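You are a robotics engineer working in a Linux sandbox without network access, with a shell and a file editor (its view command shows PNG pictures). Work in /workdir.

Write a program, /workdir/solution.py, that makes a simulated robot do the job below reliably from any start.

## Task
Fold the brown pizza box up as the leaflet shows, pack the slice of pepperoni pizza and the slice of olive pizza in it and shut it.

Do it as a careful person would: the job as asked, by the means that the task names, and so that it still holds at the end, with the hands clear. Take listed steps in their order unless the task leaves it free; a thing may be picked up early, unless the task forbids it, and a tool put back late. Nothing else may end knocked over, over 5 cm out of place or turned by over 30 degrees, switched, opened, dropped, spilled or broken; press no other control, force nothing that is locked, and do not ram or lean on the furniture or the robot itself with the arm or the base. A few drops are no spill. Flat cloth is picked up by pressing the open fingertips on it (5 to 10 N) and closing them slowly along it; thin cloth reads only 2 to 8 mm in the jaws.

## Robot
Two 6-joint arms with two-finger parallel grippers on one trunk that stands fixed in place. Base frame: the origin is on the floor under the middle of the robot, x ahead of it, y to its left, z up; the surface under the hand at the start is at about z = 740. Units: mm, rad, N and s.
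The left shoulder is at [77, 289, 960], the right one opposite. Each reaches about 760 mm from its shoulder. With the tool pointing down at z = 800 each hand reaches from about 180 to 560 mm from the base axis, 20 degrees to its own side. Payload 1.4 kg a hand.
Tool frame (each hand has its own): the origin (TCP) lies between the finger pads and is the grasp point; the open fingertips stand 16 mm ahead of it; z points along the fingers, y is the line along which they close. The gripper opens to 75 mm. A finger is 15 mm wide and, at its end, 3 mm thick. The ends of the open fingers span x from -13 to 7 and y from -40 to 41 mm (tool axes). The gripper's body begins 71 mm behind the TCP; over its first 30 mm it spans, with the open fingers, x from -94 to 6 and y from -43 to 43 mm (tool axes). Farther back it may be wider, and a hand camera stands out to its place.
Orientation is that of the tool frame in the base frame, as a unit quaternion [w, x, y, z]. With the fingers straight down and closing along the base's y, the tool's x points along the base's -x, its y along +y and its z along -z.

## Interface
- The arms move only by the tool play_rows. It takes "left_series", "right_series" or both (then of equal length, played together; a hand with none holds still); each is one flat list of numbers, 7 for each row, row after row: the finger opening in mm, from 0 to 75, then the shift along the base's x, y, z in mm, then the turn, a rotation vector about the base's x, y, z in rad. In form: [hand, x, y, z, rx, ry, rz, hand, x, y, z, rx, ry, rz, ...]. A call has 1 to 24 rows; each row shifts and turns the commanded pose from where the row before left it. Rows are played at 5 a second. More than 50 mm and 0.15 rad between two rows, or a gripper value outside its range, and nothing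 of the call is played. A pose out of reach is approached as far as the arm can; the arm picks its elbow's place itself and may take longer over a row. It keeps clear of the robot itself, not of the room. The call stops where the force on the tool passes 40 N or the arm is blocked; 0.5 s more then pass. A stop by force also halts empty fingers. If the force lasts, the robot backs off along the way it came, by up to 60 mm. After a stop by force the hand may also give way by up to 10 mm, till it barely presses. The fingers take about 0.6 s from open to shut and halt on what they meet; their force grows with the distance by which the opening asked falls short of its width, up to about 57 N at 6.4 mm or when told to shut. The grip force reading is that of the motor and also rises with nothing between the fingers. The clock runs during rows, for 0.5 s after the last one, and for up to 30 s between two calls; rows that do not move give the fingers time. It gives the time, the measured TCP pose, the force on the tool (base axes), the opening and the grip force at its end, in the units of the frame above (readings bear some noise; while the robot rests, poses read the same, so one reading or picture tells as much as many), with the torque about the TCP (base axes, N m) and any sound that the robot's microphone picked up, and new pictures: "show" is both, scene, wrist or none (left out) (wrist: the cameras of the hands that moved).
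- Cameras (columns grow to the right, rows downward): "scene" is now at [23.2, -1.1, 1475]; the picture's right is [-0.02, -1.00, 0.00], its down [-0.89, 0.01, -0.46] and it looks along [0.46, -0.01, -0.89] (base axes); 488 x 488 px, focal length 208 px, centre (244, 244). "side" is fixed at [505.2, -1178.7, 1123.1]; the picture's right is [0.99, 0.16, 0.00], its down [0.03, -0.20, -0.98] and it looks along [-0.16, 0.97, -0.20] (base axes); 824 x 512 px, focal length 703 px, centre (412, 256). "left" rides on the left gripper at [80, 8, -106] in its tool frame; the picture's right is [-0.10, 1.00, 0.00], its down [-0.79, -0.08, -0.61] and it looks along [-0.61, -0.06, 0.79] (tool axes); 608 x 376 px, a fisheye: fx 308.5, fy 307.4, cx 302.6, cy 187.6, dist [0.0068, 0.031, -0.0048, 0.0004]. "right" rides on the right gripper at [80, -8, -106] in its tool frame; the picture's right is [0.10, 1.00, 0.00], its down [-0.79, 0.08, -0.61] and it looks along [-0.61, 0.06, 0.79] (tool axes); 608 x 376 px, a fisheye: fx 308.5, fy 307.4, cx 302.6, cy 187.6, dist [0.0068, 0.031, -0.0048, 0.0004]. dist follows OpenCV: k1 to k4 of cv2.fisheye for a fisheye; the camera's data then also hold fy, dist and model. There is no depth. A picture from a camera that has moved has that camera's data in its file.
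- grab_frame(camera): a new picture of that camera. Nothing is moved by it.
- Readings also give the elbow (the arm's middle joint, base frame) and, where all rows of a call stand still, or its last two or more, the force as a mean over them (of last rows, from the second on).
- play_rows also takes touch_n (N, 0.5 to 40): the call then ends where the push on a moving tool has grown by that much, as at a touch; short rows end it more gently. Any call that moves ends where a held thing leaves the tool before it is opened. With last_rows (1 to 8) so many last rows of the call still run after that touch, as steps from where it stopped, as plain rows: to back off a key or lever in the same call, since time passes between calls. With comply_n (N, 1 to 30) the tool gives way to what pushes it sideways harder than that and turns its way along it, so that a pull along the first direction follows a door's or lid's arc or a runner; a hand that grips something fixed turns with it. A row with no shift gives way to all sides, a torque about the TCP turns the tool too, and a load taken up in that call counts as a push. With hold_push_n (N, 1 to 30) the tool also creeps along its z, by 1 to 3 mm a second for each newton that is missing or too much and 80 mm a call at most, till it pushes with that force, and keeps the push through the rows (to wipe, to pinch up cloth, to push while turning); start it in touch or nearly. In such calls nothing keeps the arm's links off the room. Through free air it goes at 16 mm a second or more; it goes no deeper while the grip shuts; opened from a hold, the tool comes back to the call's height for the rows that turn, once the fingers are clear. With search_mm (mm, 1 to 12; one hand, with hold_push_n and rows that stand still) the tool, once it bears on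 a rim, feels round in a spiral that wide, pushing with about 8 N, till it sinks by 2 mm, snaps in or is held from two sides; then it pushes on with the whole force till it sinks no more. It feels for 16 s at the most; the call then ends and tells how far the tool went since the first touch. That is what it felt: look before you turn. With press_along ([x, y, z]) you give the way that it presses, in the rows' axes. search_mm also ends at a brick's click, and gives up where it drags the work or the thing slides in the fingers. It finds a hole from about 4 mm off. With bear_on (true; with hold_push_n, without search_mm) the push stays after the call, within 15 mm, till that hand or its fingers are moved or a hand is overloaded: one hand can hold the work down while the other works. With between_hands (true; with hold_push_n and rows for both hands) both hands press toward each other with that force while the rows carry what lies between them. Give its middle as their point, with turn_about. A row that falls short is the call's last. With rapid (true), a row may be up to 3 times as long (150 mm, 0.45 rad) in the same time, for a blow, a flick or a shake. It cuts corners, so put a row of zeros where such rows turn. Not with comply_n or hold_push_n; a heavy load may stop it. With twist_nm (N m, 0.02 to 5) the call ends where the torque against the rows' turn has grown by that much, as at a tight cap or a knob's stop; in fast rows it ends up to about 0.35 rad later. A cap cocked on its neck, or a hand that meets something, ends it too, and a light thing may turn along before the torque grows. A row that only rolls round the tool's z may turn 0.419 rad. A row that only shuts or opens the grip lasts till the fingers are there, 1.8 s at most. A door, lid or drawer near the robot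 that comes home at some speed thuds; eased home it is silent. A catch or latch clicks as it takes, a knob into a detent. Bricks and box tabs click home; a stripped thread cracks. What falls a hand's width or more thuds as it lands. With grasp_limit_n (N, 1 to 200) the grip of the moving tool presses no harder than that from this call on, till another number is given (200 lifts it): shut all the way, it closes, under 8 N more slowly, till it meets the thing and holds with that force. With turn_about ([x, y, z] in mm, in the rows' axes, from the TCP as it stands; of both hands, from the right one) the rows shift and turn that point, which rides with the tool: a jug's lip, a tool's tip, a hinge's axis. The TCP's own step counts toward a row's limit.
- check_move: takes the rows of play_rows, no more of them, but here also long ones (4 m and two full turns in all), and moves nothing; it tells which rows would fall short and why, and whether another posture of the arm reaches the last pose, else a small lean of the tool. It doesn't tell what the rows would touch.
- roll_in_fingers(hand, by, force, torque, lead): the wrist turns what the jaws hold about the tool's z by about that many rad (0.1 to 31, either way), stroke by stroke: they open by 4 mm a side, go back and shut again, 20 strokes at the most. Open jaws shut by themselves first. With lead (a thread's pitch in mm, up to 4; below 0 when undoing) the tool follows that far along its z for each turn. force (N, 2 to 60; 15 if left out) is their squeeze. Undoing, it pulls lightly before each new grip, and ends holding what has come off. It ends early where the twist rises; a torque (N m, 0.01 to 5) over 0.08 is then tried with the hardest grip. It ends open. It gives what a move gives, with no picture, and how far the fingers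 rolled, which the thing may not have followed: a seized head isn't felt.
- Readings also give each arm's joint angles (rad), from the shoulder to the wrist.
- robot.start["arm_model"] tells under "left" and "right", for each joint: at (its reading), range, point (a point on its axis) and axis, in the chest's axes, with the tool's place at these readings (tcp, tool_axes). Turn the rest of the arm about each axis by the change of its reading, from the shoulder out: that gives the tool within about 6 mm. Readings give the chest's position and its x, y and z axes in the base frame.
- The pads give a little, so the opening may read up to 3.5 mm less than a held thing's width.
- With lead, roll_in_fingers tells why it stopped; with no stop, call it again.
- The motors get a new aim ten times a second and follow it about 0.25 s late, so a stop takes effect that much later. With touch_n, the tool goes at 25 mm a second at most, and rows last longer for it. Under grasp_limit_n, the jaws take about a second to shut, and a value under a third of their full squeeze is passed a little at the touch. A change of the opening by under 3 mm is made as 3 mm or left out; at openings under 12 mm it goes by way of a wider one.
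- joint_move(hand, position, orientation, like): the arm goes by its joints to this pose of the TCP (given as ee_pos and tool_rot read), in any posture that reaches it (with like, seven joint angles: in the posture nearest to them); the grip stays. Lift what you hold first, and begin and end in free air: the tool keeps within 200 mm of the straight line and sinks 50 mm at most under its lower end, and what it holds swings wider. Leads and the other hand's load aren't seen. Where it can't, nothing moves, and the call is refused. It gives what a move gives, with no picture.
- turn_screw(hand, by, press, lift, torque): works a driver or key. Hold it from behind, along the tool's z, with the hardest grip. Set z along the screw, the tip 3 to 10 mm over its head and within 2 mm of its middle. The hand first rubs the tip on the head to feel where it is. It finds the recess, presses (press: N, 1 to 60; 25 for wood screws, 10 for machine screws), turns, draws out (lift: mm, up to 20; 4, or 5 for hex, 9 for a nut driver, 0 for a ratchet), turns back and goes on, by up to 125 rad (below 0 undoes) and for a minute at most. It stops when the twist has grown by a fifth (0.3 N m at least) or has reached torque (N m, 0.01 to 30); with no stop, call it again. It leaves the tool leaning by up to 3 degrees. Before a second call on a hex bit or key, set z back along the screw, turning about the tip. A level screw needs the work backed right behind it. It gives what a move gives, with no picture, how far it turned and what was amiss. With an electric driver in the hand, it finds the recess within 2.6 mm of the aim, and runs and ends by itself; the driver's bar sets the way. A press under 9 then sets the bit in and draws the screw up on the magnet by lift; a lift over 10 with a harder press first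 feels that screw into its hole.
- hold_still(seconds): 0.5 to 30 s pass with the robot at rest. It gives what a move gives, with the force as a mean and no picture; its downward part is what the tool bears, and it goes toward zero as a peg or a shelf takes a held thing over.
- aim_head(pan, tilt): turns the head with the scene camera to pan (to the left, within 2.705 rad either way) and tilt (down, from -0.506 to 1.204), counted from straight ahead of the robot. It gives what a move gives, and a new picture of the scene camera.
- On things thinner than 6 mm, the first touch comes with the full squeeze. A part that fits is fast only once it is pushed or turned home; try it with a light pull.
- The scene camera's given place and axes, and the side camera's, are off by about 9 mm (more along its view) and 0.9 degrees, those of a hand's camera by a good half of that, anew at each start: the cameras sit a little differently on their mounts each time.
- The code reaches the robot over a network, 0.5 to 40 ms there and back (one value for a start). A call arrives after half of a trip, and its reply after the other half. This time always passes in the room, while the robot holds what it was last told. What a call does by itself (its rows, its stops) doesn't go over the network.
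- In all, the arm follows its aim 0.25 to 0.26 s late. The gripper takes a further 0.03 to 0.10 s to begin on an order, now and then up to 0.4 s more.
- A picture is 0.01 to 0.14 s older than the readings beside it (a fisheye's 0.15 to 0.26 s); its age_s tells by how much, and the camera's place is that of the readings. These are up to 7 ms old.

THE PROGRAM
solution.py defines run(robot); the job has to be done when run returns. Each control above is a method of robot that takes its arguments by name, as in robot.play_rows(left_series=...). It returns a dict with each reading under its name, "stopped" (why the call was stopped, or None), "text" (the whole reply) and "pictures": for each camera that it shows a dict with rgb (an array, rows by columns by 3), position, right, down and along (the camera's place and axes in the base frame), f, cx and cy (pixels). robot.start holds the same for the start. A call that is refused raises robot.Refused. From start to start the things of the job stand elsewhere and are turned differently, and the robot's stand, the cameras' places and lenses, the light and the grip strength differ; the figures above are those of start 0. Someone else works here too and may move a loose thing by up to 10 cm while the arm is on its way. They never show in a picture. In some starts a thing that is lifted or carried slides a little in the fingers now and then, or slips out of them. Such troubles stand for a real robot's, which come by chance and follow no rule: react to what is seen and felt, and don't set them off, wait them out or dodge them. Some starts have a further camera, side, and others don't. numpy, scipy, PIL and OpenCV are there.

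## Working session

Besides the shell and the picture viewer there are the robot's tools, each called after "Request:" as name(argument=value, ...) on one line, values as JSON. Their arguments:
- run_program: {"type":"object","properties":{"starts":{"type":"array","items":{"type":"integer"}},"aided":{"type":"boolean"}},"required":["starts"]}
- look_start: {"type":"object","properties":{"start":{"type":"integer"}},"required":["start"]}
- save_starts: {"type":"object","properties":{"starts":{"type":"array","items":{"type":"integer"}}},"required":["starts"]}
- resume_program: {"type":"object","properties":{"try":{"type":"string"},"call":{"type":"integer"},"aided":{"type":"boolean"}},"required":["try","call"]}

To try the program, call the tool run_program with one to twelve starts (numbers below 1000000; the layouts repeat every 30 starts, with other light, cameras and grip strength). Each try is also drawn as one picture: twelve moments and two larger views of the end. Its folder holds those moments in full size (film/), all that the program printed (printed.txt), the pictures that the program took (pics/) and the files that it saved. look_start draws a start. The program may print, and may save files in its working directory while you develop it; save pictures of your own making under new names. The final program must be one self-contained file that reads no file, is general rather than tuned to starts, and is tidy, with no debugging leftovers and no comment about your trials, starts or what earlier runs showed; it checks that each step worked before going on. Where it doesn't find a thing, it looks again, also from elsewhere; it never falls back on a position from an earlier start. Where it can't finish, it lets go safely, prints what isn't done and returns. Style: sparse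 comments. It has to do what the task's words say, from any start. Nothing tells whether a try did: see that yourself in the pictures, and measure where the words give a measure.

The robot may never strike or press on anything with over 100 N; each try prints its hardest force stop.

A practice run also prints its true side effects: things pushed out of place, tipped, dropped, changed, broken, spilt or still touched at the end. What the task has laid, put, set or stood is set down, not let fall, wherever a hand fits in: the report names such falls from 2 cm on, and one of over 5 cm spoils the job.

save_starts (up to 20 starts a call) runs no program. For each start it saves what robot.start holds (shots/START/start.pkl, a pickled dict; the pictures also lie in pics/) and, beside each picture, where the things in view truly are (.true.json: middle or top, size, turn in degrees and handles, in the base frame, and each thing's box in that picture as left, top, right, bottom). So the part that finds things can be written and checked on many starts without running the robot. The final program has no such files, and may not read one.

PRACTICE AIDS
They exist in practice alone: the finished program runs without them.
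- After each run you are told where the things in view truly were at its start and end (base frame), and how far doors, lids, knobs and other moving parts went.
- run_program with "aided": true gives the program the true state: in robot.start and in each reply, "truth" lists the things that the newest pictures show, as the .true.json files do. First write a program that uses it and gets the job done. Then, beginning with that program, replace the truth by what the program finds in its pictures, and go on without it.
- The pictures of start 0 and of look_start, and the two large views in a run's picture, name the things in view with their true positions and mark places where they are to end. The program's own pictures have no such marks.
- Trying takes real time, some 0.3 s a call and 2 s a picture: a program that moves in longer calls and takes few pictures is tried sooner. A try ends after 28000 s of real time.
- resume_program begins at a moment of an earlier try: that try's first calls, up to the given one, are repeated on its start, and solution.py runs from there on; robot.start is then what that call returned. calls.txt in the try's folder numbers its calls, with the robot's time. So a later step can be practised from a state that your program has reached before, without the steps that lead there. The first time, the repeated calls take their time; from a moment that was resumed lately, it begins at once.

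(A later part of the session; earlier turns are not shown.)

```bash
cd /workdir && cat dev/harness.py; cat dev/mk.sh dev/final.sh dev/sum.sh
```

```text
import pickle,time,os,builtins,traceback
from scipy.optimize import least_squares
np.set_printoptions(precision=1,suppress=True,linewidth=200)
def print(*a,**k):
    with open('log.txt','a') as f: builtins.print(*a,file=f)
TN={'front':'front wall','top':'wall top','inner':'inner wall','back':'back wall','lid':'lid','flap':'lid flap'}
for _s,_n in((1,'right'),(-1,'left')):
    TN.update({('side',_s):_n+' side',('front ear',_s):_n+' front ear',('back ear',_s):_n+' back ear',('wing',_s):_n+' lid wing'})
def short(n): return n if isinstance(n,str) else ''.join(w[0] for w in n[0].split())+('+' if n[1]>0 else '-')
class Abort(Exception): pass
class Spy:
    KNOWN=('stopped','text','clock','truth','pictures','taken','chest','head pan','left_','right_','left joints allow','right joints allow','stops so far')
    def __init__(s,robot,n=0):
        s.r=robot;s.start=robot.start;s.Refused=robot.Refused;s.n=n;s.A={};s.job=None;s.played=None,n;s.note(robot.start)
    def note(s,r):
        s.clock=r.get('clock',0);s.last=r;s.T={t['name']:t for t in r.get('truth',[])}
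        s.live={h:s.T['brown pizza box '+TN[h]]['now'] for h in HINGES if 'brown pizza box '+TN[h] in s.T}
        ch={h:v for h,v in s.live.items() if abs(v-s.A.get(h,0))>1.5};s.A.update(ch);return ch
    def place(s):
        b=s.T.get('brown pizza box')
        if not b: return None
        a=[(np.array(s.T['brown pizza box '+TN[h]]['pivot'][:2]),PANELS[h][1][:2]) for h in('front','back',('side',1),('side',-1)) if h in s.live]+[(np.array(b['centre'][:2]),np.zeros(2))]
        return least_squares(lambda x:np.r_[np.concatenate([x[:2]+turn(Z,x[2])[:2,:2]@q-p for p,q in a]),deg(x[2])-b['yaw']],[*b['centre'][:2],rad(b['yaw'])]).x
    def __getattr__(s,name):
        f=getattr(s.r,name)
        def g(**kw):
            try: r=f(**kw)
            except s.Refused as e:
                print('! refused',name,e);raise
            s.n+=1;ch=s.note(r)
            if name=='play_rows': s.played=r,s.n
            if r.get('stopped'): print(f'! {s.n}',r['stopped'][:110])
            for k in r:
                if not k.startswith(s.KNOWN): print(f'! {s.n}',k,str(r[k])[:120])
            if name=='play_rows' and s.job:
                st=[x for x in traceback.extract_stack()[:-1] if x.name not in('play','slice_picture','settle','visit','look','glance','viewpoint','insist','still_picture','box_picture')][-1];b=s.T.get('brown pizza box',{});B=turn(Z,s.job.box.x[2]);o=''
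                for a in s.job.arms.values():
                    a.read(r)
                    if a.side+'_series' in kw: o+=f" {a.side[0]}{np.round((a.pose()[0]-vec(*s.job.box.x[:2],741.4))@B)} lag{a.lag()@B} w{a.width} g{r.get(a.side+'_grip_force')} F{np.round(vec(*r.get(a.side+'_mean force',r[a.side+'_force']))@B)}"
                print(f'    {s.n} {st.name}:{st.lineno}{re.sub(r"  +"," ",o)} |',' '.join(f'{short(h)}={v:.0f}' for h,v in ch.items()) if st.name not in('seat_tabs',) else ' '.join(f'{s.live.get(h,-1):.1f}' for h in(*FRONT,*SIDES,*FRONT_EARS))+' tab%.2f/%.2f'%tuple(sum(l*upward(a,-1) for l,a in zip((48.2,6.8,49.2),np.cumsum([s.live.get(h,0) for h in FRONT])))[1:]),*map(int,b.get('centre',[])),b.get('yaw'),b.get('tilt'))
            if STRICT and ('held thing' not in (r.get('stopped') or 'held thing') or any('out of reach' in k for k in r)): raise Abort('stop')
            return r
        return g
class Dev(Job):
    offset=None
    def play(s,**k):
        while FINE and traceback.extract_stack()[-2].name==FINE and any(len(a.rows)>2 for a in s.arms.values()):
            rest={a:a.rows[2:] for a in s.arms.values()}
            for a in rest: del a.rows[2:]
            super().play(**k)
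            for a in rest: a.rows=rest[a]
        super().play(**k)
        if FAILAT and s.robot.n>=FAILAT[0]:
            del FAILAT[0]
            for a in s.arms.values(): s.take_up(a);a.forget_plan()
            raise Failed('injected')
    def picture(s,camera):
        v=super().picture(camera);r=s.robot;os.makedirs('v',exist_ok=True);pic=dict(r.last['pictures'][camera]);cv2.imwrite(f'v/{r.n:04d}_{camera}.jpg',pic.pop('rgb')[...,::-1],[1,97,cv2.IMWRITE_JPEG_SAMPLING_FACTOR,0x111111])
        v.rec=dict(n=r.n,cam=camera,pic=pic,x=s.box.x.copy(),cov=s.box.cov.astype('f8'),arms={k:(a.q,a.drift,a.width) for k,a in s.arms.items()},live=r.live,A=dict(r.A),place=r.place(),offset=s.offset,board=s.board,T={k:t for k,t in r.T.items() if 'pizza box ' not in k or 'leaflet' in k},by=[x.name for x in traceback.extract_stack()[-7:-1] if x.name not in('glance','still_picture')],hinges=None)
        pickle.dump(v.rec,open(f'v/{r.n:04d}.pkl','wb'));return v
    def track(s,view,hinges=(),held=False):
        view.rec.update(hinges=hinges,held=held,fixed=set(s.box.fixed));pickle.dump(view.rec,open(f'v/{view.rec["n"]:04d}.pkl','wb'))
        w=s.box.locate(view,hinges,held);ok=w>0.3;r=s.robot;o=f'  L{r.n} {view.name[0]} {"ok" if ok else "NO"}{w:.2f}';t=r.place();bad=False
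        if t is not None and s.offset is not None:
            e=(s.box.place-t-s.offset)*vec(1,1,57.3);o+=f' e{e}'
            if np.abs(e*vec(1,1,2)).max()>7:
                bad=True
                if RESCUE: s.box.adopt(np.r_[t+s.offset,s.box.folds,view.rec['x'][17:]],s.box.cov)
        for h,v in r.live.items():
            d=s.box.angle(h)-v
            if h in hinges or abs(d)>4: o+=f' {short(h)}={v:.0f}{d:+.0f}'
            if abs(d)>4:
                bad|=abs(d)>9
                if RESCUE: s.box.expect(h,v,1.5)
        print(o,'BAD' if bad else '');return ok or RESCUE
    def turned_out(s,arm,hoped,*feared):
        real=s.box.recognise;r=s.robot
        def spied(view,states,h):
            view.rec.update(states=states,fixed=set(s.box.fixed));pickle.dump(view.rec,open(f'v/{view.rec["n"]:04d}.pkl','wb'))
            st=real(view,states,h);t=r.place()
            print(f'  L{r.n} recognise',None if st is None else states.index(st),'' if t is None or s.offset is None else (s.box.place-t-s.offset)*vec(1,1,57.3),*[f'{short(h)}={s.box.angle(h):.0f}/{r.A.get(h,0):.0f}' for h in hoped]);return st
        s.box.recognise=spied
        try: return super().turned_out(arm,hoped,*feared)
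        finally: del s.box.recognise
    def seat_tabs(s,arm,way):
        s.extra=(arm.side,vars(way));save(s,7.5);super().seat_tabs(arm,way)
    def lay(s,arm,way,place):
        if DROP and DROP.pop(0):
            s.move(arm,way.pose(66,0),place,step=12);s.play();arm.load=None;arm.grip(arm.width+12);s.play();arm.load=way,place;arm.grip(0,15);s.play();raise Failed('test drop')
        super().lay(arm,way,place)
    def true_slice(s,kind):
        t=s.robot.T.get(f'slice of {kind} pizza')
        if kind==UPTURNED: t=next((dict(t,yaw=t['yaw']+180) for k,t in s.robot.T.items() if 'slice' in k and t['tilt']>150),None)
        if t is None or s.offset is None: return None
        p=vec(*t['centre'][:2],0)-vec(*s.origin[:2],0);return vec(*(turn(Z,s.offset[2])@p)[:2]+s.origin[:2]+s.offset[:2],rad(t['yaw'])+s.offset[2])
    def survey(s):
        ok=super().survey();print('  survey',ok);r=s.robot;t=r.place()
        if t is not None: s.origin=t;s.offset=s.box.place-t;print('  offset',s.offset*vec(1,1,57.3))
        print('  box',s.box.place*vec(1,1,57.3),'board',s.board*vec(1,1,57.3),'leaflet',s.things[0][0],'edge',s.edge[0][0].round(),s.edge[1]);return ok
    def prepare(s,*a,**k):
        t=time.process_time();o=super().prepare(*a,**k);n=len(o)//2
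        print('  plan',s.box.place*vec(1,1,57.3),*[f'{x.side[0]}:{type(w).__name__}'+','.join(f'{k[:3]}{np.round(v)}' for k,v in vars(w).items() if k in('offset','flip','pitch','along','lean','heading','twist','grip','berth','cost')) for x,w in zip(o[:n],o[n:])],f'{time.process_time()-t:.0f}s');return o
    def carry(s,arm,way,path):
        print('  carry',arm.side[0],getattr(way,'wall','drag'),path[0]*vec(1,1,57.3),path[-1]*vec(1,1,57.3));super().carry(arm,way,path)
    def report(s,e):
        s.planner.caution=0 if isinstance(e,OutOfReach) else min(s.planner.caution+5,12)
        print('!',s.robot.n,'FAILED',str(e)[:50],*[f'{x.name}:{x.lineno}' for x in traceback.extract_tb(e.__traceback__)][1:])
        if STRICT: raise Abort('failed')
    def check_surroundings(s,views):
        old=s.board,s.leaflet;super().check_surroundings(views)
        for n,a,b in zip(('board','leaflet'),old,(s.board,s.leaflet)):
            if a is not None and a is not b: print('!',s.robot.n,'MOVED',n,a,b)
def flat(o): return {k:v for k,v in vars(o).items() if k not in('robot','arms','left','right','box','chain','planner')}
uid=time.time()
def save(job,i):
    spy=job.robot;r,n=spy.played;name=f'ck{i}' if i%1==0 else f'ck{i}_{spy.n}'
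    pickle.dump((tuple(r['left_joint angles'])+tuple(r['right_joint angles'])+(r['clock'],),uid,name),open(name+'.key','wb'))
    pickle.dump((n,i,dict(spy.start,pictures={k:dict(p,rgb=p['rgb'][:2,:2]) for k,p in spy.start['pictures'].items()}),spy.A,[flat(o) for o in(job,job.left,job.right,job.box)]),open(name+'.pkl','wb'))
def run(robot):
    spy=Spy(robot);first=0;key=tuple(robot.start['left_joint angles'])+tuple(robot.start['right_joint angles'])+(robot.start['clock'],)
    if robot.start['clock']>1:
        import glob
        C=[pickle.load(open(f,'rb')) for f in glob.glob('/workdir/runs/*/ck*.key')];_,run_,k=min((np.abs(np.array(c[0])-key).sum(),c[1],c[2]) for c in C)
        f=[f for f in glob.glob('/workdir/runs/*/ck*.key') if pickle.load(open(f,'rb'))[1:]==(run_,k)][0]
        if 'FROM' in globals(): f='/workdir/runs/%s.key'%FROM[2]
        spy.n,first,spy.start,spy.A,D=pickle.load(open(f[:-3]+'pkl','rb'));job=Dev(spy);print('RESUMED',f)
        for o,d in zip((job,job.left,job.right,job.box),D): vars(o).update(d)
        job.things=[leaflet_block(job.leaflet),*board_blocks(job.board)]
        if 'FROM' in globals():
            rec=pickle.load(open('/workdir/runs/%s/v/%04d.pkl'%FROM[:2],'rb'));job.box.adopt(rec['x'],rec['cov']);spy.n=FROM[1];spy.A=rec['A'];vars(job).update(FROM[3])
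            for a in job.arms.values(): a.read(robot.start);a.opening=a.width;job.take_up(a);a.forget_plan()
    else: job=Dev(spy)
    real=find_slice
    def spied(view,kind,floor,*a):
        p,m=real(view,kind,floor,*a);t=job.true_slice(kind);e=None if t is None else vec(*(p-t)[:2],deg(wrap(p[2]-t[2])));print(f'  S{spy.n}',kind,p*vec(1,1,57.3),f'{m:.2f}',e)
        return (t,1) if RESCUE and t is not None and np.abs(e).max()>14 else (p,m)
    globals()['find_slice']=spied
    real2=gauge_slice
    def spied2(view,kind,place,floor,sq):
        p,m=real2(view,kind,place,floor,sq);t=job.true_slice(kind);T=spy.T.get(f'slice of {kind} pizza',{})
        view.rec.update(gauge=(kind,place,floor));pickle.dump(view.rec,open(f'v/{view.rec["n"]:04d}.pkl','wb'))
        print(f'  G{spy.n}',kind,f'{m:.2f} sq{sq} floor {floor:.0f} moved',within(place,p)*vec(1,1,57.3),'err',None if t is None else vec(*(p-t)[:2],deg(wrap(p[2]-t[2]))),T.get('centre',[0,0,749])[2]-749,T.get('tilt'));return p,m
    globals()['gauge_slice']=spied2
    spy.job=job
    try:
        if 'exp' in globals(): return exp(job)
        for i,step in enumerate(job.steps()):
            if i<first: continue
            if i>=LAST: break
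            if i>first:
                save(job,i)
            print(f'STEP {i} call {spy.played[1]} {spy.clock:.0f}s cpu{time.process_time():.0f}',step[0])
            if not job.achieve(*step[1:]): raise Failed(step[0])
        job.finish()
        print('END done',spy.n,spy.clock)
    except Exception as e:
        print('END',spy.n,repr(e),[f'{x.name}:{x.lineno}' for x in traceback.extract_tb(e.__traceback__)][1:])
        if not STRICT: job.finish()
    spy.grab_frame(camera='scene');print('FINAL',' '.join(f'{short(h)}={v:.0f}' for h,v in {**spy.A,**spy.live}.items()))
#!/bin/bash
# usage: mk.sh 'STRICT=1;RESCUE=1;LAST=99'
cd /workdir; { echo "import os;os.environ['OPENBLAS_NUM_THREADS']='1'"; for f in src/[a-y]_*.py dev/harness.py; do cat $f; echo; echo; done; echo "STRICT=1;RESCUE=1;LAST=99;FINE=0;FAILAT=[];DROP=[];$1"; } > solution.py; python3 -c "import solution"
#!/bin/bash
cd /workdir; python3 - <<'P'
import glob
open('solution.py','w').write('\n\n\n'.join(open(f).read().strip('\n') for f in sorted(glob.glob('src/[a-z]_*.py')))+'\n')
P
python3 -c "import solution"; wc solution.py
#!/bin/bash
for r in /workdir/runs/$1*; do echo "== $(basename $r) $(grep '^STEP' $r/log.txt | awk '{printf "%s:%s ", $2, $4}')"; grep '^!\|^END\|^FINAL' $r/log.txt | sed 's/<run_path>.//; s/(the readings are.*\[/[/; s/(the readings are.*//; s/; the commanded pose.*//; s/the force on the tool passed its limit/F/; s/stopped in row/row/; s/.achieve:[0-9]*., //' | grep -v "^! [0-9]* row.*held thing\|heard click" | cut -c1-${2:-130} | awk -v n=${3:-12} '{a[NR]=$0} END{for(i=1;i<=NR;i++) if(i<=n-2||i>NR-2) print a[i]}'; done
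```

```bash
cd /workdir && cat src/g_job.py | head -460
```

```text
KINDS = "pepperoni", "olive"
SLICE_RIM = np.vstack([np.linspace((0, -49.5, 0), (side * 31.4, 44.4, 0), 12) for side in (1, -1)]
                      + [grid(range(-20, 21, 10), [49], [0])])
SIDES, FRONT_EARS, BACK_EARS, WINGS = (
    [(name, 1), (name, -1)] for name in ("side", "front ear", "back ear", "wing"))
FRONT = "front", "top", "inner"
ROLLED = dict.fromkeys((*FRONT, *SIDES, *FRONT_EARS), (90, 0))
UNROLLED = [{**dict(zip(FRONT, folds)), **dict.fromkeys(SIDES, (76, 3)),
             **dict.fromkeys(FRONT_EARS, (86, 7))}
            for folds in ([(46, 9), (45, 12), (52, 12)], [(45, 9), (38, 12), (5, 8)],
                          [(38, 10), (4, 5), (2, 3)], [(0, 0)] * 3)]
SHUT = {"back": (88, 1), "lid": (94, 3), "flap": (85, 0), **dict.fromkeys(WINGS, (93, 0))}
OPEN = [{"back": (back, 8), "lid": (lid, 8), "flap": (flap, 9)} for back, lid, flap in (
    (52, 55, 28), (52, 55, 58), (38, 42, 50), (42, 22, 58), (42, 2, 58), (18, 0, 58))]


def room_in_box(places):
    """How far slices at these places in the box keep from where the wings and the flap go."""
    return (vec(79, 80) - np.abs(placed(places, SLICE_RIM)[..., :2] - vec(0, 2))).min((-1, -2))


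def fingers_fit(place):
    """Whether the open fingers find room beside a slice at that place in the box."""
    return np.abs(placed(place, grid((-42, 42), (-10, 30), [0]))[:, :2]).max() < 84


def free_berths(taken):
    """The best place in the box for each turn of a slice, beside one that is or will be there."""
    berths = []
    for angle in rad(np.arange(0, 360, 30)):
        places = grid(*[np.arange(-48, 49, 6)] * 2, [angle])
        opposite = places * vec(-1, -1, 1) + np.pi * Z
        others = placed(opposite if taken is None else taken[None], SLICE_RIM)
        between = norm(placed(places, SLICE_RIM)[:, :, None] - others[:, None], axis=-1).min((1, 2))
        room = np.minimum(room_in_box(places), between - 11)
        berths.append((places[room.argmax()], room.max()))
    return [(place, room) for place, room in berths if room > 1]


class Job(Rig):
    """The steps of the job; each looks first, acts, and tells whether it has worked."""

    def __init__(self, robot):
        super().__init__(robot)
        self.planner, self.lowered = Planner(self), False
        self.walls, self.laid, self.slices, self.board, self.leaflet = [], set(), {}, None, None

    def track(self, view, hinges=(), held=False):
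        return self.box.locate(view, hinges, held) > 0.3

    def still_picture(self, arm):
        arm.wait(2)
        self.play()
        return self.picture(arm.side)

    def box_picture(self, arm):
        """A hand's picture, in which other things of the card's colour are marked, too."""
        view = self.still_picture(arm)
        board = grid((-82, 0, 82), range(-132, 133, 66), (0, 22))
        view.paint(view.free, placed(self.board, board), 0)
        if arm.load:
            (p, r), grip = arm.pose(), arm.load[0]
            rim = np.vstack([SLICE_RIM * vec(1.3, 1.2, 1) + height * Z for height in (-8, 24)])
            view.paint(view.free, p + (rim - grip.p) @ grip.r @ r.T, 0)
        return view

    def glance(self, arm, *hinges, held=False):
        return self.track(self.box_picture(arm), hinges, held)

    def look(self, arm, *hinges):
        """Check on the box; where the picture shows too little of it, also from elsewhere."""
        before, posture, opening = self.box.place, arm.q_plan, arm.opening
        if not self.glance(arm, *hinges):
            self.inspect(arm, within(before, arm.pose()[0]) * vec(0.7, 0.7, 0) + 20 * Z, *hinges)
        if apart(before, self.box.place) > 40:
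            raise Failed("the box has moved")
        if arm.q_plan is not posture:
            arm.grip(opening)
            self.travel(arm, posture)

    def viewpoint(self, arm, spot, place=None, unlike=(), distances=(110, 160)):
        """Bring a hand's camera over a spot, in a posture near the present one or unlike some."""
        ways = Viewer.ways(spot, distances)
        marks, q = self.planner.rate(arm, ways, self.box.place if place is None else place)
        marks += np.minimum(self.room(arm, q[:, 0]), 0) * 3
        if len(unlike):
            marks += 12 * np.min([norm((q[:, 0] - old) * vec(1, 1, 1, 1, 2, 0.6), axis=1)
                                  for old in unlike], 0)
        else:
            marks -= 3 * norm(q[:, 0] - arm.q, axis=1)
        if marks.max() < -60:
            raise OutOfReach(f"the {arm.side} camera can't get near")
        self.visit(arm, ways[marks.argmax()].pose, place)

    def inspect(self, arm, spot, *hinges):
        tried = []
        for _ in range(3):
            if arm.load:
                arm.shift(40 * Z, step=14)
            else:
                self.viewpoint(arm, spot, unlike=tried)
            if self.glance(arm, *hinges):
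                return
            tried.append(arm.q)
        raise Failed("the box can't be made out")

    def turned_out(self, arm, hoped, *feared):
        """Look whether the box has the folds hoped for."""
        tried = []
        self.box.loosen(3)
        for _ in range(4):
            self.viewpoint(arm, vec(0, -40, 35), unlike=tried)
            state = self.box.recognise(self.box_picture(arm), (hoped, *feared), len(tried) < 2)
            if state:
                return state is hoped
            tried.append(arm.q)
        raise Failed("the box can't be made out")

    def hand_for(self, place):
        return min(self.arms.values(), key=lambda arm: norm(arm.chain.foot[:2] - place[:2]))

    def overview(self):
        """A scene picture with the arms out of the way, and the box's place in it."""
        for arm in self.arms.values():
            self.park(arm)
        for pan, tilt in ((0.4, 1.1), (-0.4, 1.1), (0, 0.9), (0, 1.1)):
            scene = self.picture("scene")
            place, mark = find_box(scene, self.box.folds)
            if mark > 0.33:
                return scene, vec(*place[:2], wrap(place[2]))
            with suppress(self.robot.Refused, AttributeError):
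                self.robot.aim_head(pan=pan, tilt=tilt)
        raise Failed("the box isn't in sight")

    def find_again(self):
        self.box.loosen(8)
        arm = self.hand_for(self.box.place)
        try:
            self.park(self.other(arm))
            self.inspect(arm, 20 * Z)
        except Failed:
            self.box.x[:3] = self.overview()[1]
            self.box.loosen(15)
            self.inspect(self.hand_for(self.box.place), 20 * Z)

    def survey(self):
        """Find the things, and learn each arm's errors from how its camera sees the flat blank."""
        self.box = Tracker(self.arms)
        scene, first = self.overview()
        self.box.x[:3] = first
        self.box.update(scene, first)
        self.note_surroundings([scene])
        views = []
        for arm in sorted(self.arms.values(), key=lambda arm: -arm.sign * first[1]):
            tried = []
            spots = sorted(grid([0], (-110, -30, 50, 130, 210), [0]),
                           key=lambda spot: norm(placed(first, spot[None]) - arm.chain.foot))
            for spot in (spots[0], spots[3], spots[1], spots[2], spots[0], spots[1]):
                with suppress(OutOfReach):
                    self.viewpoint(arm, spot, unlike=tried,
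                                   distances=(90, 140) if tried else (190,))
                    view = self.box_picture(arm)
                    self.box.see_fingertips(view)
                    views += [view] * self.box.calibrate(view, 48 if tried else 98)
                    tried.append(arm.q)
            self.park(arm)
        scene, last = self.overview()
        self.note_surroundings([scene, *views])
        return len(views) > 6 and apart(last, self.box.place) < 12

    def note_surroundings(self, views):
        self.board, self.leaflet = None, None
        self.check_surroundings(views)
        self.edge = find_table_edge(views[0], self.box.place)

    def check_surroundings(self, views):
        self.board = find_board(views[0], self.box.frames(), self.board)[0]
        self.leaflet = find_leaflet(views, self.leaflet)[0]
        self.things = [leaflet_block(self.leaflet), *board_blocks(self.board)]

    def prepare(self, *roles, enough=-7, **options):
        """Choose the hands and ways for a step, and first slide the box to where they reach."""
        self.check_surroundings([self.picture("scene")])
        for _ in range(4):
            _, arms, ways, carry = self.planner.choose(roles, self.walls, enough, **options)
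            if not arms:
                break
            if not carry:
                self.park(self.other(arms[-1]))
                return *arms, *ways
            self.carry(*carry)
            enough -= 8
        raise OutOfReach("the hands find no room")

    def carry(self, arm, way, path):
        self.park(self.other(arm))
        if self.walls:
            height = 29 if self.slices else 14
            rest = self.pinch(arm, way, way.wall, height)
            hold = way.pose(height + 2)
        else:
            self.visit(arm, way.pose(72))
            self.look(arm)
            self.move(arm, way.pose(12), step=12)
            self.move(arm, way.pose(2, -8 * Z), rows=7)
            ahead = unit(vec(*(path[-1] - path[0])[:2], 0)) @ turn(Z, path[0, 2])
            hold = way.pose(2, 2.5 * ahead - 8 * Z)
        for place in path[1:]:
            self.move(arm, hold, place, step=10)
        self.settle(arm, 3)
        self.box.x[:3] = path[-1]
        self.box.loosen(5 if self.walls else 20)
        arm.withdraw(62, max(arm.opening, 45))
        if self.walls:
            self.box.expect(way.wall, rest, 5)
        if not self.glance(arm):
            self.find_again()

    def pinch(self, arm, way, wall, height, held=False):
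        self.visit(arm, way.pose(72, 45, wall=wall, aside=6))
        if held:
            self.glance(arm, held=True)
        else:
            self.look(arm)
        aside = 0 if wall == "front" else 24 * np.cos(rad(self.box.angle(wall)))
        self.move(arm, way.pose(66, 45, wall=wall, aside=aside))
        self.settle(arm, 2.5)
        self.move(arm, way.pose(height, 45, wall=wall, aside=aside / 2), step=10)
        self.settle(arm)
        self.move(arm, way.pose(height, wall=wall), rows=5)
        self.clench(arm, 8)
        arm.wait(2)
        self.play(grasp_limit_n=30)
        rest = self.box.angle(wall)
        self.box.loosen(4)
        self.box.expect(wall, 88, 3)
        return rest

    def crease(self, hinge, length, top, enough):
        arm, way = self.prepare(Creaser.ways(hinge))
        self.visit(arm, way.pose(0, 75, 22, 75))
        angles = []
        for _ in range(9):
            views = way.views()
            marks, _ = self.planner.rate(arm, views, self.box.place)
            self.move(arm, views[marks.argmax()].pose, step=15)
            self.look(arm, *{hinge} - self.box.fixed)
            angle = self.box.angle(hinge)
            if angle > enough:
                return True
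            in_vain = sum(angle < earlier + 1.5 for earlier in angles)
            if in_vain > 2:
                raise Failed("the crease doesn't take")
            if self.planner.rate(arm, [way], self.box.place)[0][0] < -30 - way.cost:
                break
            angles.append(angle)
            firm = in_vain == 1 and angle < 5
            angle *= angle > (20 if in_vain else 12)
            reached = self.stroke(arm, way, length, angle, top, firm)
            self.box.expect(hinge, 0.58 * (reached - 16), 12)
            self.box.loosen(4)
        return False

    def stroke(self, arm, way, length, angle, top, firm):
        """Roll the panel up by its gripped edge or, once it is steep, sweep it over."""
        def put(*where, rows=1, step=30, **forces):
            self.move(arm, way.pose(*where, **forces), rows=rows, step=step)

        out, up = length * upward(angle)[1:]
        back, start, lean = min(70 - out, 44 if top < 160 else 48), 5.5 if angle < 4 else 1, 0
        put(start, 75, back, 62)
        put(start, 75, back, 16, step=10)
        self.settle(arm)
        put(start, 75, back, 7, step=6)
        put(start, 75, back, 5 if angle < 4 else 3, press=18, share=0, rows=3)
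        width, reached = back + out, angle
        if angle < 30:
            for i, opening in enumerate(np.arange(72, width - 17, -3)):
                put(start * max(0.4, 1 - i / 11), max(opening, width - 2), back - min(i + 1, 2),
                    opening=opening, press=18, share=0, rows=1 + (opening < width + 4))
            self.play(grasp_limit_n=9)
            width, back = arm.width, np.clip(arm.width + 1 - out, back - 10, back + 5)
        elif angle < 45:
            put(0, width, back, press=23, rows=3)
            self.play(grasp_limit_n=9)
        if angle < 45:
            harder = firm * np.clip(27 - arm.force[2], 0, 12)
            put(0, width, back, opening=width - 9, press=23 + harder, pull=2 + harder / 4,
                rows=1 + 5 * firm)
            arm.wait(3)
            while lean < 31 and reached < 100:
                reached += 3
                _, x, z = back * Y + length * upward(reached)
                width = np.sqrt(max(x * x + z * z - up * up, 100))
                lean = deg(np.arctan2(z, x) - np.arctan2(up, width))
                extra = np.interp(lean, [14, 28], [harder, 0])
                put(-lean, width - 1, back, opening=width - 8 - harder / 3, press=23 + extra,
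                    roll=min(270, lean * 15), pull=3 + extra / 4, rows=1 + (firm and lean < 14))
            self.play(grasp_limit_n=float(16 + harder / 3) if angle < 20 else 11)
        if reached - lean > 36 and back > 33:
            top = top if back > 43 else min(top, 132)
            for reached in (*np.arange(reached + 8, top, 8), top):
                reach = min(0.62 * length, 0.545 * back / np.sin(rad(max(reached, 92) - 33)))
                touch = back * Y + reach * upward(reached)
                _, x, z = touch - 2 * upward(reached + 90) - CARD / 2 * Z
                over = reached > 115
                lean = min(33, lean + 8, deg(np.arctan2(z, x)) if over else 33)
                width = max((np.hypot(x, z) - 2) * over,
                            (back * Y + length * upward(reached)) @ upward(lean))
                put(-lean, min(width, 75), back, press=np.interp(reached, [130, 170], [23, 18]),
                    roll=np.interp(reached, [100, 160], [250, -60]), pull=3)
            arm.wait(2)
            self.play(grasp_limit_n=14)
            put(-lean, arm.width, back, press=11, rows=2)
            put(-25, back + 5, back, press=13, roll=100, rows=6)
            put(-12, 72, back, press=12, rows=3)
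        arm.line(opening=75, rows=3)
        arm.withdraw(22)
        put(0, 75, back, 66, step=15)
        return reached

    def hold_down(self, arm, way):
        self.visit(arm, way.pose(60))
        self.clench(arm)
        self.move(arm, way.pose(16), step=15)
        self.move(arm, way.pose(5), step=5)
        self.move(arm, way.pose(1, 4), rows=4)
        self.move(arm, way.pose(0, 20))
        self.play()
        self.box.loosen(1.5)

    def fold_ear(self, hinge, enough):
        side, root = PANELS[hinge][:2]
        spots = [(0, -40), (0, 40),
                 *grid((-60, 0, 60), (170, 240, -175)[:2 + (self.box.angle("front") < 10)])]
        arm, holder, way, hold = self.prepare(
            Sweeper.ways(hinge, self.box.folds), Presser.ways(spots, root), enough=-16)
        self.hold_down(holder, hold)
        self.visit(arm, way.hover(-12).off(15 * Z, 75))
        self.look(arm, side, hinge)
        way.frame, start = panel_frames(None, self.box.folds)[side], self.box.angle(hinge) - 12
        self.move(arm, way.hover(start))
        self.clench(arm)
        self.move(arm, way.pose(start).off(6 * hinge[1] * X), step=10)
        self.settle(arm, 2.5)
        for angle in np.linspace(start, EAR_FOLD, 18):
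            self.move(arm, way.pose(angle, np.interp(angle - start, [10, 26], [0, 1.4])))
        arm.wait(2)
        self.play()
        for angle in np.linspace(EAR_FOLD - 20, 80, 4):
            self.move(arm, way.pose(angle, 0))
        self.play()
        for hand in (arm, holder):
            hand.withdraw(0)
            hand.shift(72 * Z, step=20)
        self.box.expect(hinge, 84, 10)
        self.box.expect(side, self.box.angle(side) - 4, 5)
        self.box.loosen(2)
        self.park(holder)
        self.inspect(arm, root * vec(0.6, 1, 0) + 20 * Z, side, hinge)
        return self.box.angle(hinge) > enough

    def fold_front(self):
        arm, holder, way, hold = self.prepare(Roller.ways(), SideHolder.ways(),
                                              enough=-14, moving="front")
        front, top, inner = (self.box.angle(hinge) for hinge in FRONT)
        self.pinch(holder, hold, SIDES[0], 8)
        holder.withdraw(65, 35)
        self.box.expect(SIDES[0], 77, 3)
        self.pinch(holder, hold, SIDES[1], 8)
        self.inspect(arm, vec(0, -120, 0))
        with self.trying():
            if front < 25:
                self.lift_front(arm, holder, way)
            else:
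                self.right_front(arm, holder, way, front, top, inner)
            self.bend_front(arm, holder, way, hold, max(top, 9), max(inner, 6))
            self.roll_front(arm, way, max(inner, 16))
            self.seat_tabs(arm, way)
            self.park(arm)
            holder.withdraw(65, 35)
            self.play()
        self.park(arm)
        return self.turned_out(holder, ROLLED, *UNROLLED)

    def bear_down(self, holder, *force, rows=8):
        holder.line(push=turn(Z, self.box.place[2]) @ force, rows=rows)

    def lift_front(self, arm, holder, way):
        """Tip the box, so that the shut fingers get under its front edge, and raise that."""
        home = holder.pose()[0] - 1.5 * Z
        holder.shift(20 * Z, push=0.5 * Z, step=6)
        self.settle(holder)
        self.visit(arm, way.under(-212, 55))
        self.clench(arm)
        for y, z in ((-203, 7), (-199, 4)):
            self.move(arm, way.under(y, z), step=8)
            self.settle(arm, 1)
        self.move(arm, way.under(-186, 5, Y), step=4)
        self.move(arm, way.under(-181, 11, (0, 1.5, 0.5)), rows=3)
        self.play()
        holder.line(home, push=-Z, rows=5)
        self.bear_down(holder, 0, -1, -20)
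        self.move(arm, way.under(-183, 13, (0, 2.5, 2)), rows=5)
        arm.wait(6)
        for angle in range(10, 91, 5):
            self.move(arm, way.raising(angle))
        self.play()

    def right_front(self, arm, holder, way, front, top, inner):
        """Stand a front wall up again that has sprung back."""
        first = way.rolling(top - 10, inner, 32, -36, 0, 48, front - 10)
        self.visit(arm, first.off(60 * upward(54, -1)))
        self.bear_down(holder, 0, -1, -20)
        self.move(arm, first, step=8)
        for angle in np.linspace(front, 90.5, 10):
            self.move(arm, way.rolling(top + 5, inner + 5, 32, -36, 2.3, 48, angle), step=8)
        self.play()

    def bend_front(self, arm, holder, way, hold, top, inner):
        """Bend the inner wall over the first ear, and hold it while the holder changes sides."""
        for hinge, angle in zip((*FRONT, *FRONT_EARS), (89, top, inner, 90, 90)):
            self.box.expect(hinge, angle, 3 + top / 10)
        self.box.x[:2] -= 0.6 * holder.lag()[:2]
        self.box.loosen(4)
        if self.glance(arm, "front", held=True) and self.box.angle("front") < 70:
            raise Failed("the front wall stayed down")
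        if top < 15:
            self.move(arm, way.rolling(10, 7, 33, -32, 3.5, 48), rows=8)
        self.bear_down(holder, 0, -3, -20)
        for angle in (15, 25, 35, 45):
            self.move(arm, way.rolling(max(angle, top), max(inner, 13), 32, -38, 5, 48), rows=3)
        self.play(grasp_limit_n=25)
        self.move(arm, way.bent(max(inner, 16)), rows=4)
        self.bear_down(holder, 0, 0, -10, rows=4)
        self.play()
        holder.withdraw(65, 35)
        self.play()
        for hinge, angle in zip(("top", "inner", *SIDES, *FRONT_EARS),
                                (60, max(inner, 13), 80, 86, 107, 95)):
            self.box.expect(hinge, angle, 4)
        self.box.loosen(2)
        self.pinch(holder, hold, SIDES[0], 8, held=True)
        holder.line(holder.pose()[0] - 2 * Z)
        self.bear_down(holder, 0, -3, -20)
        for hinge, angle in zip(("top", SIDES[0], FRONT_EARS[0]), (73, 90, 90)):
            self.box.expect(hinge, angle, 3)
        self.glance(arm, held=True)

    def roll_front(self, arm, way, inner):
        self.move(arm, way.bent(inner, 1), rows=8)
        arm.wait(2)
        self.play()
        self.move(arm, way.rolled(54 + inner), rows=8)
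        for angle in np.linspace(64 + inner, 160, 9):
            self.move(arm, way.rolled(angle), rows=3)
            arm.wait(1)
        self.play(grasp_limit_n=25)

    def seat_tabs(self, arm, way):
```

```bash
cd /workdir && cat src/g_job.py | tail -n +461; cat src/z_run.py
```

```text
        """Squeeze the inner wall against the ears; the inner finger rises to let the tabs slide."""
        for enough in (10.5, 10.5, 10.5, 11.5, 12.5, 14):
            self.move(arm, way.squeezing(3, arm.width + 3), rows=3)
            for share in np.linspace(0.2, 1, 5):
                self.move(arm, way.squeezing(3 - 7 * share, arm.width * (1 - share)), rows=2)
                arm.wait(2)
            self.play(grasp_limit_n=40)
            if arm.width < enough and self.rock_tabs(arm, way):
                break
        arm.withdraw(62, 35)
        self.play(grasp_limit_n=20)

    def rock_tabs(self, arm, way):
        """Rock the tabs into their slots; tells whether the wall stays doubled."""
        for lean, limit, force in ((5, 40, 14), (-3, 20, 1), (6, 20, 16), (-3, 12, 1),
                                   (6, 12, 13), (5, 7, 8)):
            self.move(arm, way.squeezing(lean, 0, force), rows=4)
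            arm.wait(3)
            self.play(grasp_limit_n=limit)
            if self.clicks > 1:
                return True
        arm.line(push=np.zeros(3), rows=2)
        arm.grip(24, 18)
        self.play()
        self.clench(arm, 8)
        return arm.width < 13

    def latch(self):
        arm, way = self.prepare(Latcher.ways())
        self.visit(arm, way.ridge(35).off(0, 75))
        self.look(arm)
        self.clench(arm)
        self.move(arm, way.ridge(15))
        self.settle(arm, 1)
        self.move(arm, way.ridge(1), step=5)
        self.move(arm, way.ridge(0, 22), rows=12)
        arm.wait(2)
        self.play()
        arm.withdraw(40)
        self.play()
        self.box.loosen(2)
        return self.clicks > 1

    def raise_back(self):
        holds = [way for way in Presser.ways(grid((-40, 0, 40), (-20, 15)), 15 * Y)
                 if way.clears_walls()]
        arm, holder, way, hold = self.prepare(Hoister.ways(WINGS), holds, enough=-10, moving="back")
        self.inspect(holder, 20 * Z, *{"back"} - self.box.fixed)
        self.hold_down(holder, hold)
        wing, start = self.pinch(arm, way, way.wall, 14), self.box.angle("back")
        self.box.expect("back", start + 8, 8)
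        for angle in np.linspace(start, way.top, 16):
            self.move(arm, way.raised(angle, 3.5))
        arm.wait(3)
        self.play()
        for angle in np.linspace(way.top, 20, 10):
            self.move(arm, way.raised(angle))
        arm.withdraw(50, 30)
        self.play()
        holder.withdraw(0)
        holder.shift(72 * Z, step=20)
        self.box.expect(way.wall, wing, 3)
        self.box.expect("back", 20, 8)
        self.box.loosen(3)
        self.park(arm)
        self.inspect(holder, vec(0, 60, 40), "back")
        if self.box.angle("back") > 11:
            return True
        self.check_ears()
        return False

    def floor_at(self, place):
        if (np.abs(within(self.box.place, place)[:2]) < 88).all():
            return CARD
        return BOARD[2] * (np.abs(within(self.board, place)) < BOARD + 12)[:2].all()

    def slice_picture(self, arm):
        """A hand's picture, without the red of the box's shaded walls and of upright slices."""
        view = self.still_picture(arm)
        for name, (p, r) in list(self.box.frames().items())[1:]:
            view.paint(view.redness, p + PANELS[name][3] @ r.T, 0)
        for place in (self.slices[kind] for kind in KINDS if kind in self.slices):
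            rim = 1.1 * SLICE_RIM + (self.floor_at(place) + SLICE_TOP) * Z
            view.paint(view.redness, placed(place, rim), 0)
        return view

    def spot_slices(self, arm, kinds, near, span):
        view, found = self.slice_picture(arm), {}
        for kind in kinds:
            place, _ = find_slice(view, kind, self.floor_at(near), near, span)
            floor = self.floor_at(place)
            place, mark = find_slice(view, kind, floor, place, 30)
            rivals = [slice_score(view, other, floor)(place) for other in KINDS if other != kind]
            if mark > max(0.64, *rivals):
                found[kind] = place
        return found

    def find_slices(self):
        """Look for the slices on the board, in the box, and on the table round them."""
        ends = [self.board + turn(Z, self.board[2]) @ (far * Y) for far in (70, -70)]
        between = [self.board + (self.box.place - self.board) * share for share in (0.35, 0.65)]
        likely = [self.board, self.box.place][::-1 if self.laid else 1]
        self.slices, tried = {}, []
        for again, spot in enumerate([*likely, *ends, *between] * 2):
            arm = self.hand_for(spot)
            self.park(self.other(arm))
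            with suppress(OutOfReach):
                self.viewpoint(arm, 20 * Z, spot, tried * (again > 5), (140, 190))
                kinds = [*KINDS, UPTURNED] if again > 5 or UPTURNED in self.laid else KINDS
                missing = [kind for kind in kinds if kind not in self.slices]
                found = self.spot_slices(arm, missing, spot, 140)
                if CARD in map(self.floor_at, found.values()):
                    self.glance(arm)
                self.slices.update(found)
                tried.append(arm.q)
            if len(self.slices) >= len(KINDS):
                break
        return dict(list(self.slices.items())[:len(KINDS)])

    def pack(self):
        places = self.find_slices()
        inside = {kind: within(self.box.place, place) for kind, place in places.items()}
        packed = [kind for kind in places if room_in_box(inside[kind]) > -1
                  and (kind in self.laid or not fingers_fit(inside[kind]))]
        if len(packed) == len(KINDS):
            return True
        kinds = [kind for kind in places if kind not in packed]
        if not kinds:
            raise Failed("a slice isn't in sight")
        kinds = [kind for kind in kinds if self.floor_at(places[kind]) == CARD] or kinds
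        berths = free_berths(inside[packed[0]] if packed else None)
        if not berths:
            berths, kinds = free_berths(None), packed
        grips = Server.ways()
        marks = {(arm, kind): self.planner.rate(arm, grips, places[kind])[0]
                 for arm in self.arms.values() for kind in kinds}
        arm, kind = max(marks, key=lambda key: marks[key].max())
        best = marks[arm, kind].max()
        if best < -11 and any(self.rake(far, places[far])
                              for far in sorted(kinds, key=lambda k: places[k][0])):
            return False
        ways = [Server(*grip.grip, berth, -mark - room / 2) for berth, room in berths
                for grip, mark in zip(grips, marks[arm, kind]) if mark > best - 7]
        if not ways:
            raise Failed("a slice is out of reach")
        self.serve(*self.prepare(ways, enough=-8, teams=[(arm,)]), kind, places[kind])
        return False

    def sight(self, arm, kind, place, floor):
        """The exact place of a slice that lies just under the fingers, or squashed between them."""
        view = self.still_picture(arm) if arm.load else self.slice_picture(arm)
        found, mark = gauge_slice(view, kind, place, floor, 0.88 if arm.load else 0.99)
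        if mark < 0.69 - self.planner.caution / 100 or norm((found - place)[:2]) > 18:
            raise Failed("the slice has moved")
        return found

    def check_hold(self, arm, way, kind):
        """Note how far the slice has slid in the fingers, unless the camera sees it edge on."""
        self.play()
        if way.grip[1] < 20:
            p, r = arm.pose()
            spin = r @ way.r.T
            x, y, z = p - spin @ way.p
            place = vec(x, y, np.arctan2(spin[1, 0], spin[0, 0]))
            way.slip(within(place, self.sight(arm, kind, place, z - TABLE)))

    def serve(self, arm, way, kind, seen):
        self.visit(arm, way.hover(self.floor_at(seen)), seen)
        place = self.spot_slices(arm, [kind], seen, 100).get(kind)
        if place is None or apart(seen, place) > 35:
            return
        self.take(arm, way, kind, place)
        self.visit(arm, way.entering(80))
        self.look(arm)
        with suppress(Failed):
            self.check_hold(arm, way, kind)
        way.hold = self.nip(arm, 1.5)
        if arm.width < 15:
            raise Failed("the slice has slipped out")
        self.move(arm, way.entering(40), step=12)
        self.move(arm, way.pose(37, way.hold, way.berth), step=5)
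        self.settle(arm, 3.5)
        self.lay(arm, way, self.box.place + turn(Z, self.box.place[2]) @ way.berth)
        self.laid.add(kind)
        self.box.loosen(3)
        self.glance(arm)

    def take(self, arm, way, kind, place):
        floor = self.floor_at(place)
        gape = 57 if floor == CARD and not way.grip[0] else 65
        for height in (32, 18):
            self.move(arm, way.pose(floor + height, gape), place, step=10)
            self.settle(arm, 2)
            place = self.sight(arm, kind, place, floor)
        self.move(arm, way.pose(floor + 15, gape), place)
        self.move(arm, way.pose(floor, gape), place, step=4)
        self.settle(arm)
        self.laid.discard(kind)
        self.nip(arm, 2.7)
        # Fingertips that drag on the board stop short of the slice.
        self.move(arm, way.pose(floor + 4, arm.opening), place, rows=3)
        self.play()
        way.hold = self.nip(arm, 2.7)
        if arm.width < 20:
            raise Failed("the fingers missed the slice")
        arm.load = way, place
        self.move(arm, way.pose(floor + 20, way.hold), place, step=4)
        self.check_hold(arm, way, kind)
        self.move(arm, way.pose(80, way.hold), place, step=12)

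    def lay(self, arm, way, place):
        floor = self.floor_at(place)
        self.move(arm, way.pose(floor + 9, way.hold), place, step=10)
        self.settle(arm, 2)
        self.move(arm, way.pose(floor + 1, way.hold), place, step=3)
        self.play()
        arm.load = None
        arm.grip(arm.width + 12)
        self.play()
        self.move(arm, way.pose(floor + 20, arm.opening), place, step=7)
        self.move(arm, way.pose(85, arm.opening), place, step=15)

    def rake(self, kind, place):
        """Draw a slice over the board toward the arm; tells whether there was room for that."""
        arm = self.hand_for(place)
        middle = placed(place, vec(0, 12, 0)[None])[0]
        nearest = np.clip(within(self.board, arm.chain.foot), 42 - BOARD, BOARD - 42) * vec(1, 1, 0)
        away = middle - placed(self.board, nearest[None])[0]
        frame = vec(*middle[:2], np.arctan2(away[1], away[0]))
        rim = (placed(place, SLICE_RIM) - middle) @ turn(Z, frame[2])
        edge = rim[np.abs(rim[:, 1]) < 16, 0].max() - 2
        ways = Raker.ways(edge, min(norm(away), 110))
        marks = self.planner.rate(arm, ways, frame)[0]
        gain = away @ unit(middle - arm.chain.foot)
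        if gain < 15 or marks.max() < -60 or self.floor_at(place) < BOARD[2]:
            return False
        way = ways[marks.argmax()]
        self.park(self.other(arm))
        self.visit(arm, way.pose(way.start, 52), frame)
        for height in (52, 18):
            self.move(arm, way.pose(way.start, height), frame, step=8)
            if apart(self.spot_slices(arm, [kind], place, 100).get(kind, place), place) > 30:
                break
        else:
            self.move(arm, way.pose(way.start), frame, step=4)
            self.settle(arm)
            self.move(arm, way.pose(way.end), frame, step=6)
            self.move(arm, way.pose(way.end + 8, 8), frame)
        arm.shift(50 * Z)
        self.play()
        return True

    def shut(self):
        arm, tucker, way, tuck = self.prepare(Lowerer.ways(), Tucker.ways(),
                                              enough=-10, moving="back")
        ajar = self.box.angle("lid") > 70
        self.inspect(tucker, vec(0, 0, 40), *["back"] * (not ajar))
        pressed = False
        with self.trying():
            if ajar:
                self.visit(tucker, tuck.pressing(70))
                pressed = self.press_lid(tucker, tuck)
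            else:
                self.lower_lid(arm, tucker, way, tuck)
                self.tuck_flap(arm, tucker, way, tuck)
                pressed = self.press_lid(tucker, tuck)
                self.move(arm, way.backing().off(20 * Y))
                arm.shift(50 * Z)
            self.play()
        self.park(arm)
        down = self.turned_out(tucker, SHUT, *OPEN) and self.box.angle("lid") > 85
        return pressed and down and self.covered(tucker)

    def covered(self, arm):
        """Whether the slices are out of sight."""
        view = self.still_picture(arm)
        return all(find_slice(view, kind, CARD, self.box.place, 60)[1] < 0.64
                   for kind in self.slices)

    def lower_lid(self, arm, tucker, way, tuck):
        self.visit(tucker, tuck.holding().off(45 * upward(50, -1)))
        self.move(tucker, tuck.holding().off(10 * upward(50, -1)), step=10)
        self.settle(tucker, 1)
        self.move(tucker, tuck.holding().off(0), step=4)
        self.move(tucker, tuck.holding(), rows=4)
        self.play(grasp_limit_n=30)
        start = max(2, self.box.angle("back") - 11)
        path = way.closing_again() if self.lowered else way.closing(start)
        self.visit(arm, path[0].off(60 * upward(55)))
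        for pose in path:
            self.move(arm, pose, step=18)
        self.play()
        self.lowered = True
        tucker.withdraw(0)
        self.move(tucker, tuck.holding().off(vec(0, -60, 4)), step=15)
        self.play()
        self.box.expect("back", 90.5, 0.5)
        self.box.expect("lid", 57, 4)
        self.box.loosen(3)

    def tuck_flap(self, arm, tucker, way, tuck):
        self.visit(tucker, tuck.tucking(57, 55, 0).off(vec(0, -15, 40), 75))
        self.glance(tucker, "lid", "flap", held=True)
        lid, flap = self.box.angle("lid"), self.box.angle("flap")
        self.move(tucker, tuck.tucking(lid, flap, 0).off(25 * Z), rows=3)
        self.move(tucker, tuck.tucking(lid, flap - 14, 0), step=8)
        self.settle(tucker)
        for step in ((lid, flap + 6, 0.5), (lid + 3, flap + 16, 1.3)):
            self.move(tucker, tuck.tucking(*step), rows=3)
        self.play(grasp_limit_n=20)
        self.move(arm, way.lowering(60).off(vec(0, 25, 30)))
        self.move(arm, way.backing().off(vec(0, 15, 50)))
        self.move(arm, way.backing().off(8 * Y), step=12)
        self.settle(arm)
        self.move(arm, way.backing(), step=4)
        self.play()
        for lid, flap, force in ((64, 80, 2.5), (68, 92, 3.6), (72, 104, 4.5),
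                                 (76, 104, 4.5), (79, 101, 4)):
            self.move(tucker, tuck.tucking(lid, flap, force), rows=3)
            self.move(arm, way.backing(force * np.sin(rad(lid + flap - 90))), rows=3)
            self.insist(arm, tucker)
        self.move(arm, way.backing(), rows=3)

    def press_lid(self, tucker, tuck):
        """Tells whether the finger got all the way down."""
        self.move(tucker, tuck.pressing(14, 2.5, 46), step=8, rows=7)
        self.move(tucker, tuck.pressing(16, 2.5), rows=4)
        self.move(tucker, tuck.pressing(0, 3), rows=5)
        self.insist(tucker)
        short = -tucker.lag()[2]
        tucker.withdraw(50)
        return short < 3

    def let_go(self):
        """Put back what is held, and lift the fingers off the work."""
        for arm in self.arms.values():
            if arm.rows:
                arm.forget_plan()
        for arm in sorted(self.arms.values(), key=lambda arm: -arm.width):
            if arm.load:
                arm.load[0].hold = self.nip(arm, 1.5)
            if arm.load and arm.width > 15:
                (way, place), (p, r) = arm.load, arm.pose()
                if norm(p[:2] - place[:2]) > 40:
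                    self.move(arm, Pose(vec(*p[:2], 85), r, way.hold), np.zeros(3), step=12)
                    self.visit(arm, way.pose(80, way.hold), place)
                    self.settle(arm, 3)
                self.lay(arm, way, place)
            arm.load = None
            if self.room(arm, arm.q_plan) < -5:
                arm.retreat()
            self.play(grasp_limit_n=20)

    def achieve(self, tries, step, *details):
        self.planner.caution, lost = 0, False
        for _ in range(tries):
            try:
                if lost:
                    self.let_go()
                    if step != self.survey:
                        self.find_again()
                lost = False
                if step(*details):
                    return True
            except TROUBLES as trouble:
                self.report(trouble)
                lost = True
        return False

    @contextmanager
    def trying(self):
        """After a move that fails, go on with the fingers clear of the work."""
        try:
            yield
        except TROUBLES as trouble:
            self.report(trouble)
            self.let_go()

    def report(self, trouble):
        print("Trouble:", trouble)
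        cramped = isinstance(trouble, OutOfReach)
        self.planner.caution = 0 if cramped else min(self.planner.caution + 5, 12)

    def finish(self):
        for _ in range(3):
            with suppress(*TROUBLES):
                self.let_go()
                for arm in self.arms.values():
                    self.park(arm)
                return

    def make_room(self):
        self.prepare(Roller.ways(), SideHolder.ways(), enough=-11)
        return True

    def raise_side(self):
        sides = [hinge for hinge in SIDES if hinge not in self.walls]
        hinge = max(sides, key=lambda side: self.planner.choose([Creaser.ways(side)])[0])
        if self.crease(hinge, 48.2, 142, 72):
            self.walls.append(hinge)
        return len(self.walls) == 2

    def check_ears(self):
        arm = self.hand_for(placed(self.box.place, 80 * Y[None])[0])
        self.park(self.other(arm))
        self.inspect(arm, vec(0, 80, 25), *BACK_EARS)
        return all(self.box.angle(ear) > 80 or self.fold_ear(ear, 80) for ear in BACK_EARS)

    def steps(self):
        yield "find the things", 4, self.survey
        yield "raise the side walls", 14, self.raise_side
        yield "make room for the front wall", 4, self.make_room
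        for ear in FRONT_EARS + BACK_EARS:
            yield f"fold the {ear[0]}s in", 6, self.fold_ear, ear, 76
        yield "roll the front wall over", 5, self.fold_front
        yield "press its tabs home", 4, self.latch
        yield "keep the back ears in", 5, self.check_ears
        for wing in WINGS:
            yield "raise the lid's wings", 6, self.crease, wing, 38, 180, 84
        yield "raise the lid's flap", 5, self.crease, "flap", 39, 115, 48
        yield "raise the back wall", 5, self.raise_back
        yield "pack the slices", 14, self.pack
        yield "shut the lid", 6, self.shut
def run(robot):
    job = Job(robot)
    steps = list(job.steps())
    while steps and job.achieve(*steps[0][1:]):
        del steps[0]
    job.finish()
    if steps:
        print("Not done:", "; ".join(dict.fromkeys(step[0] for step in steps)))
    else:
        print("The box is folded, packed and shut.")
```

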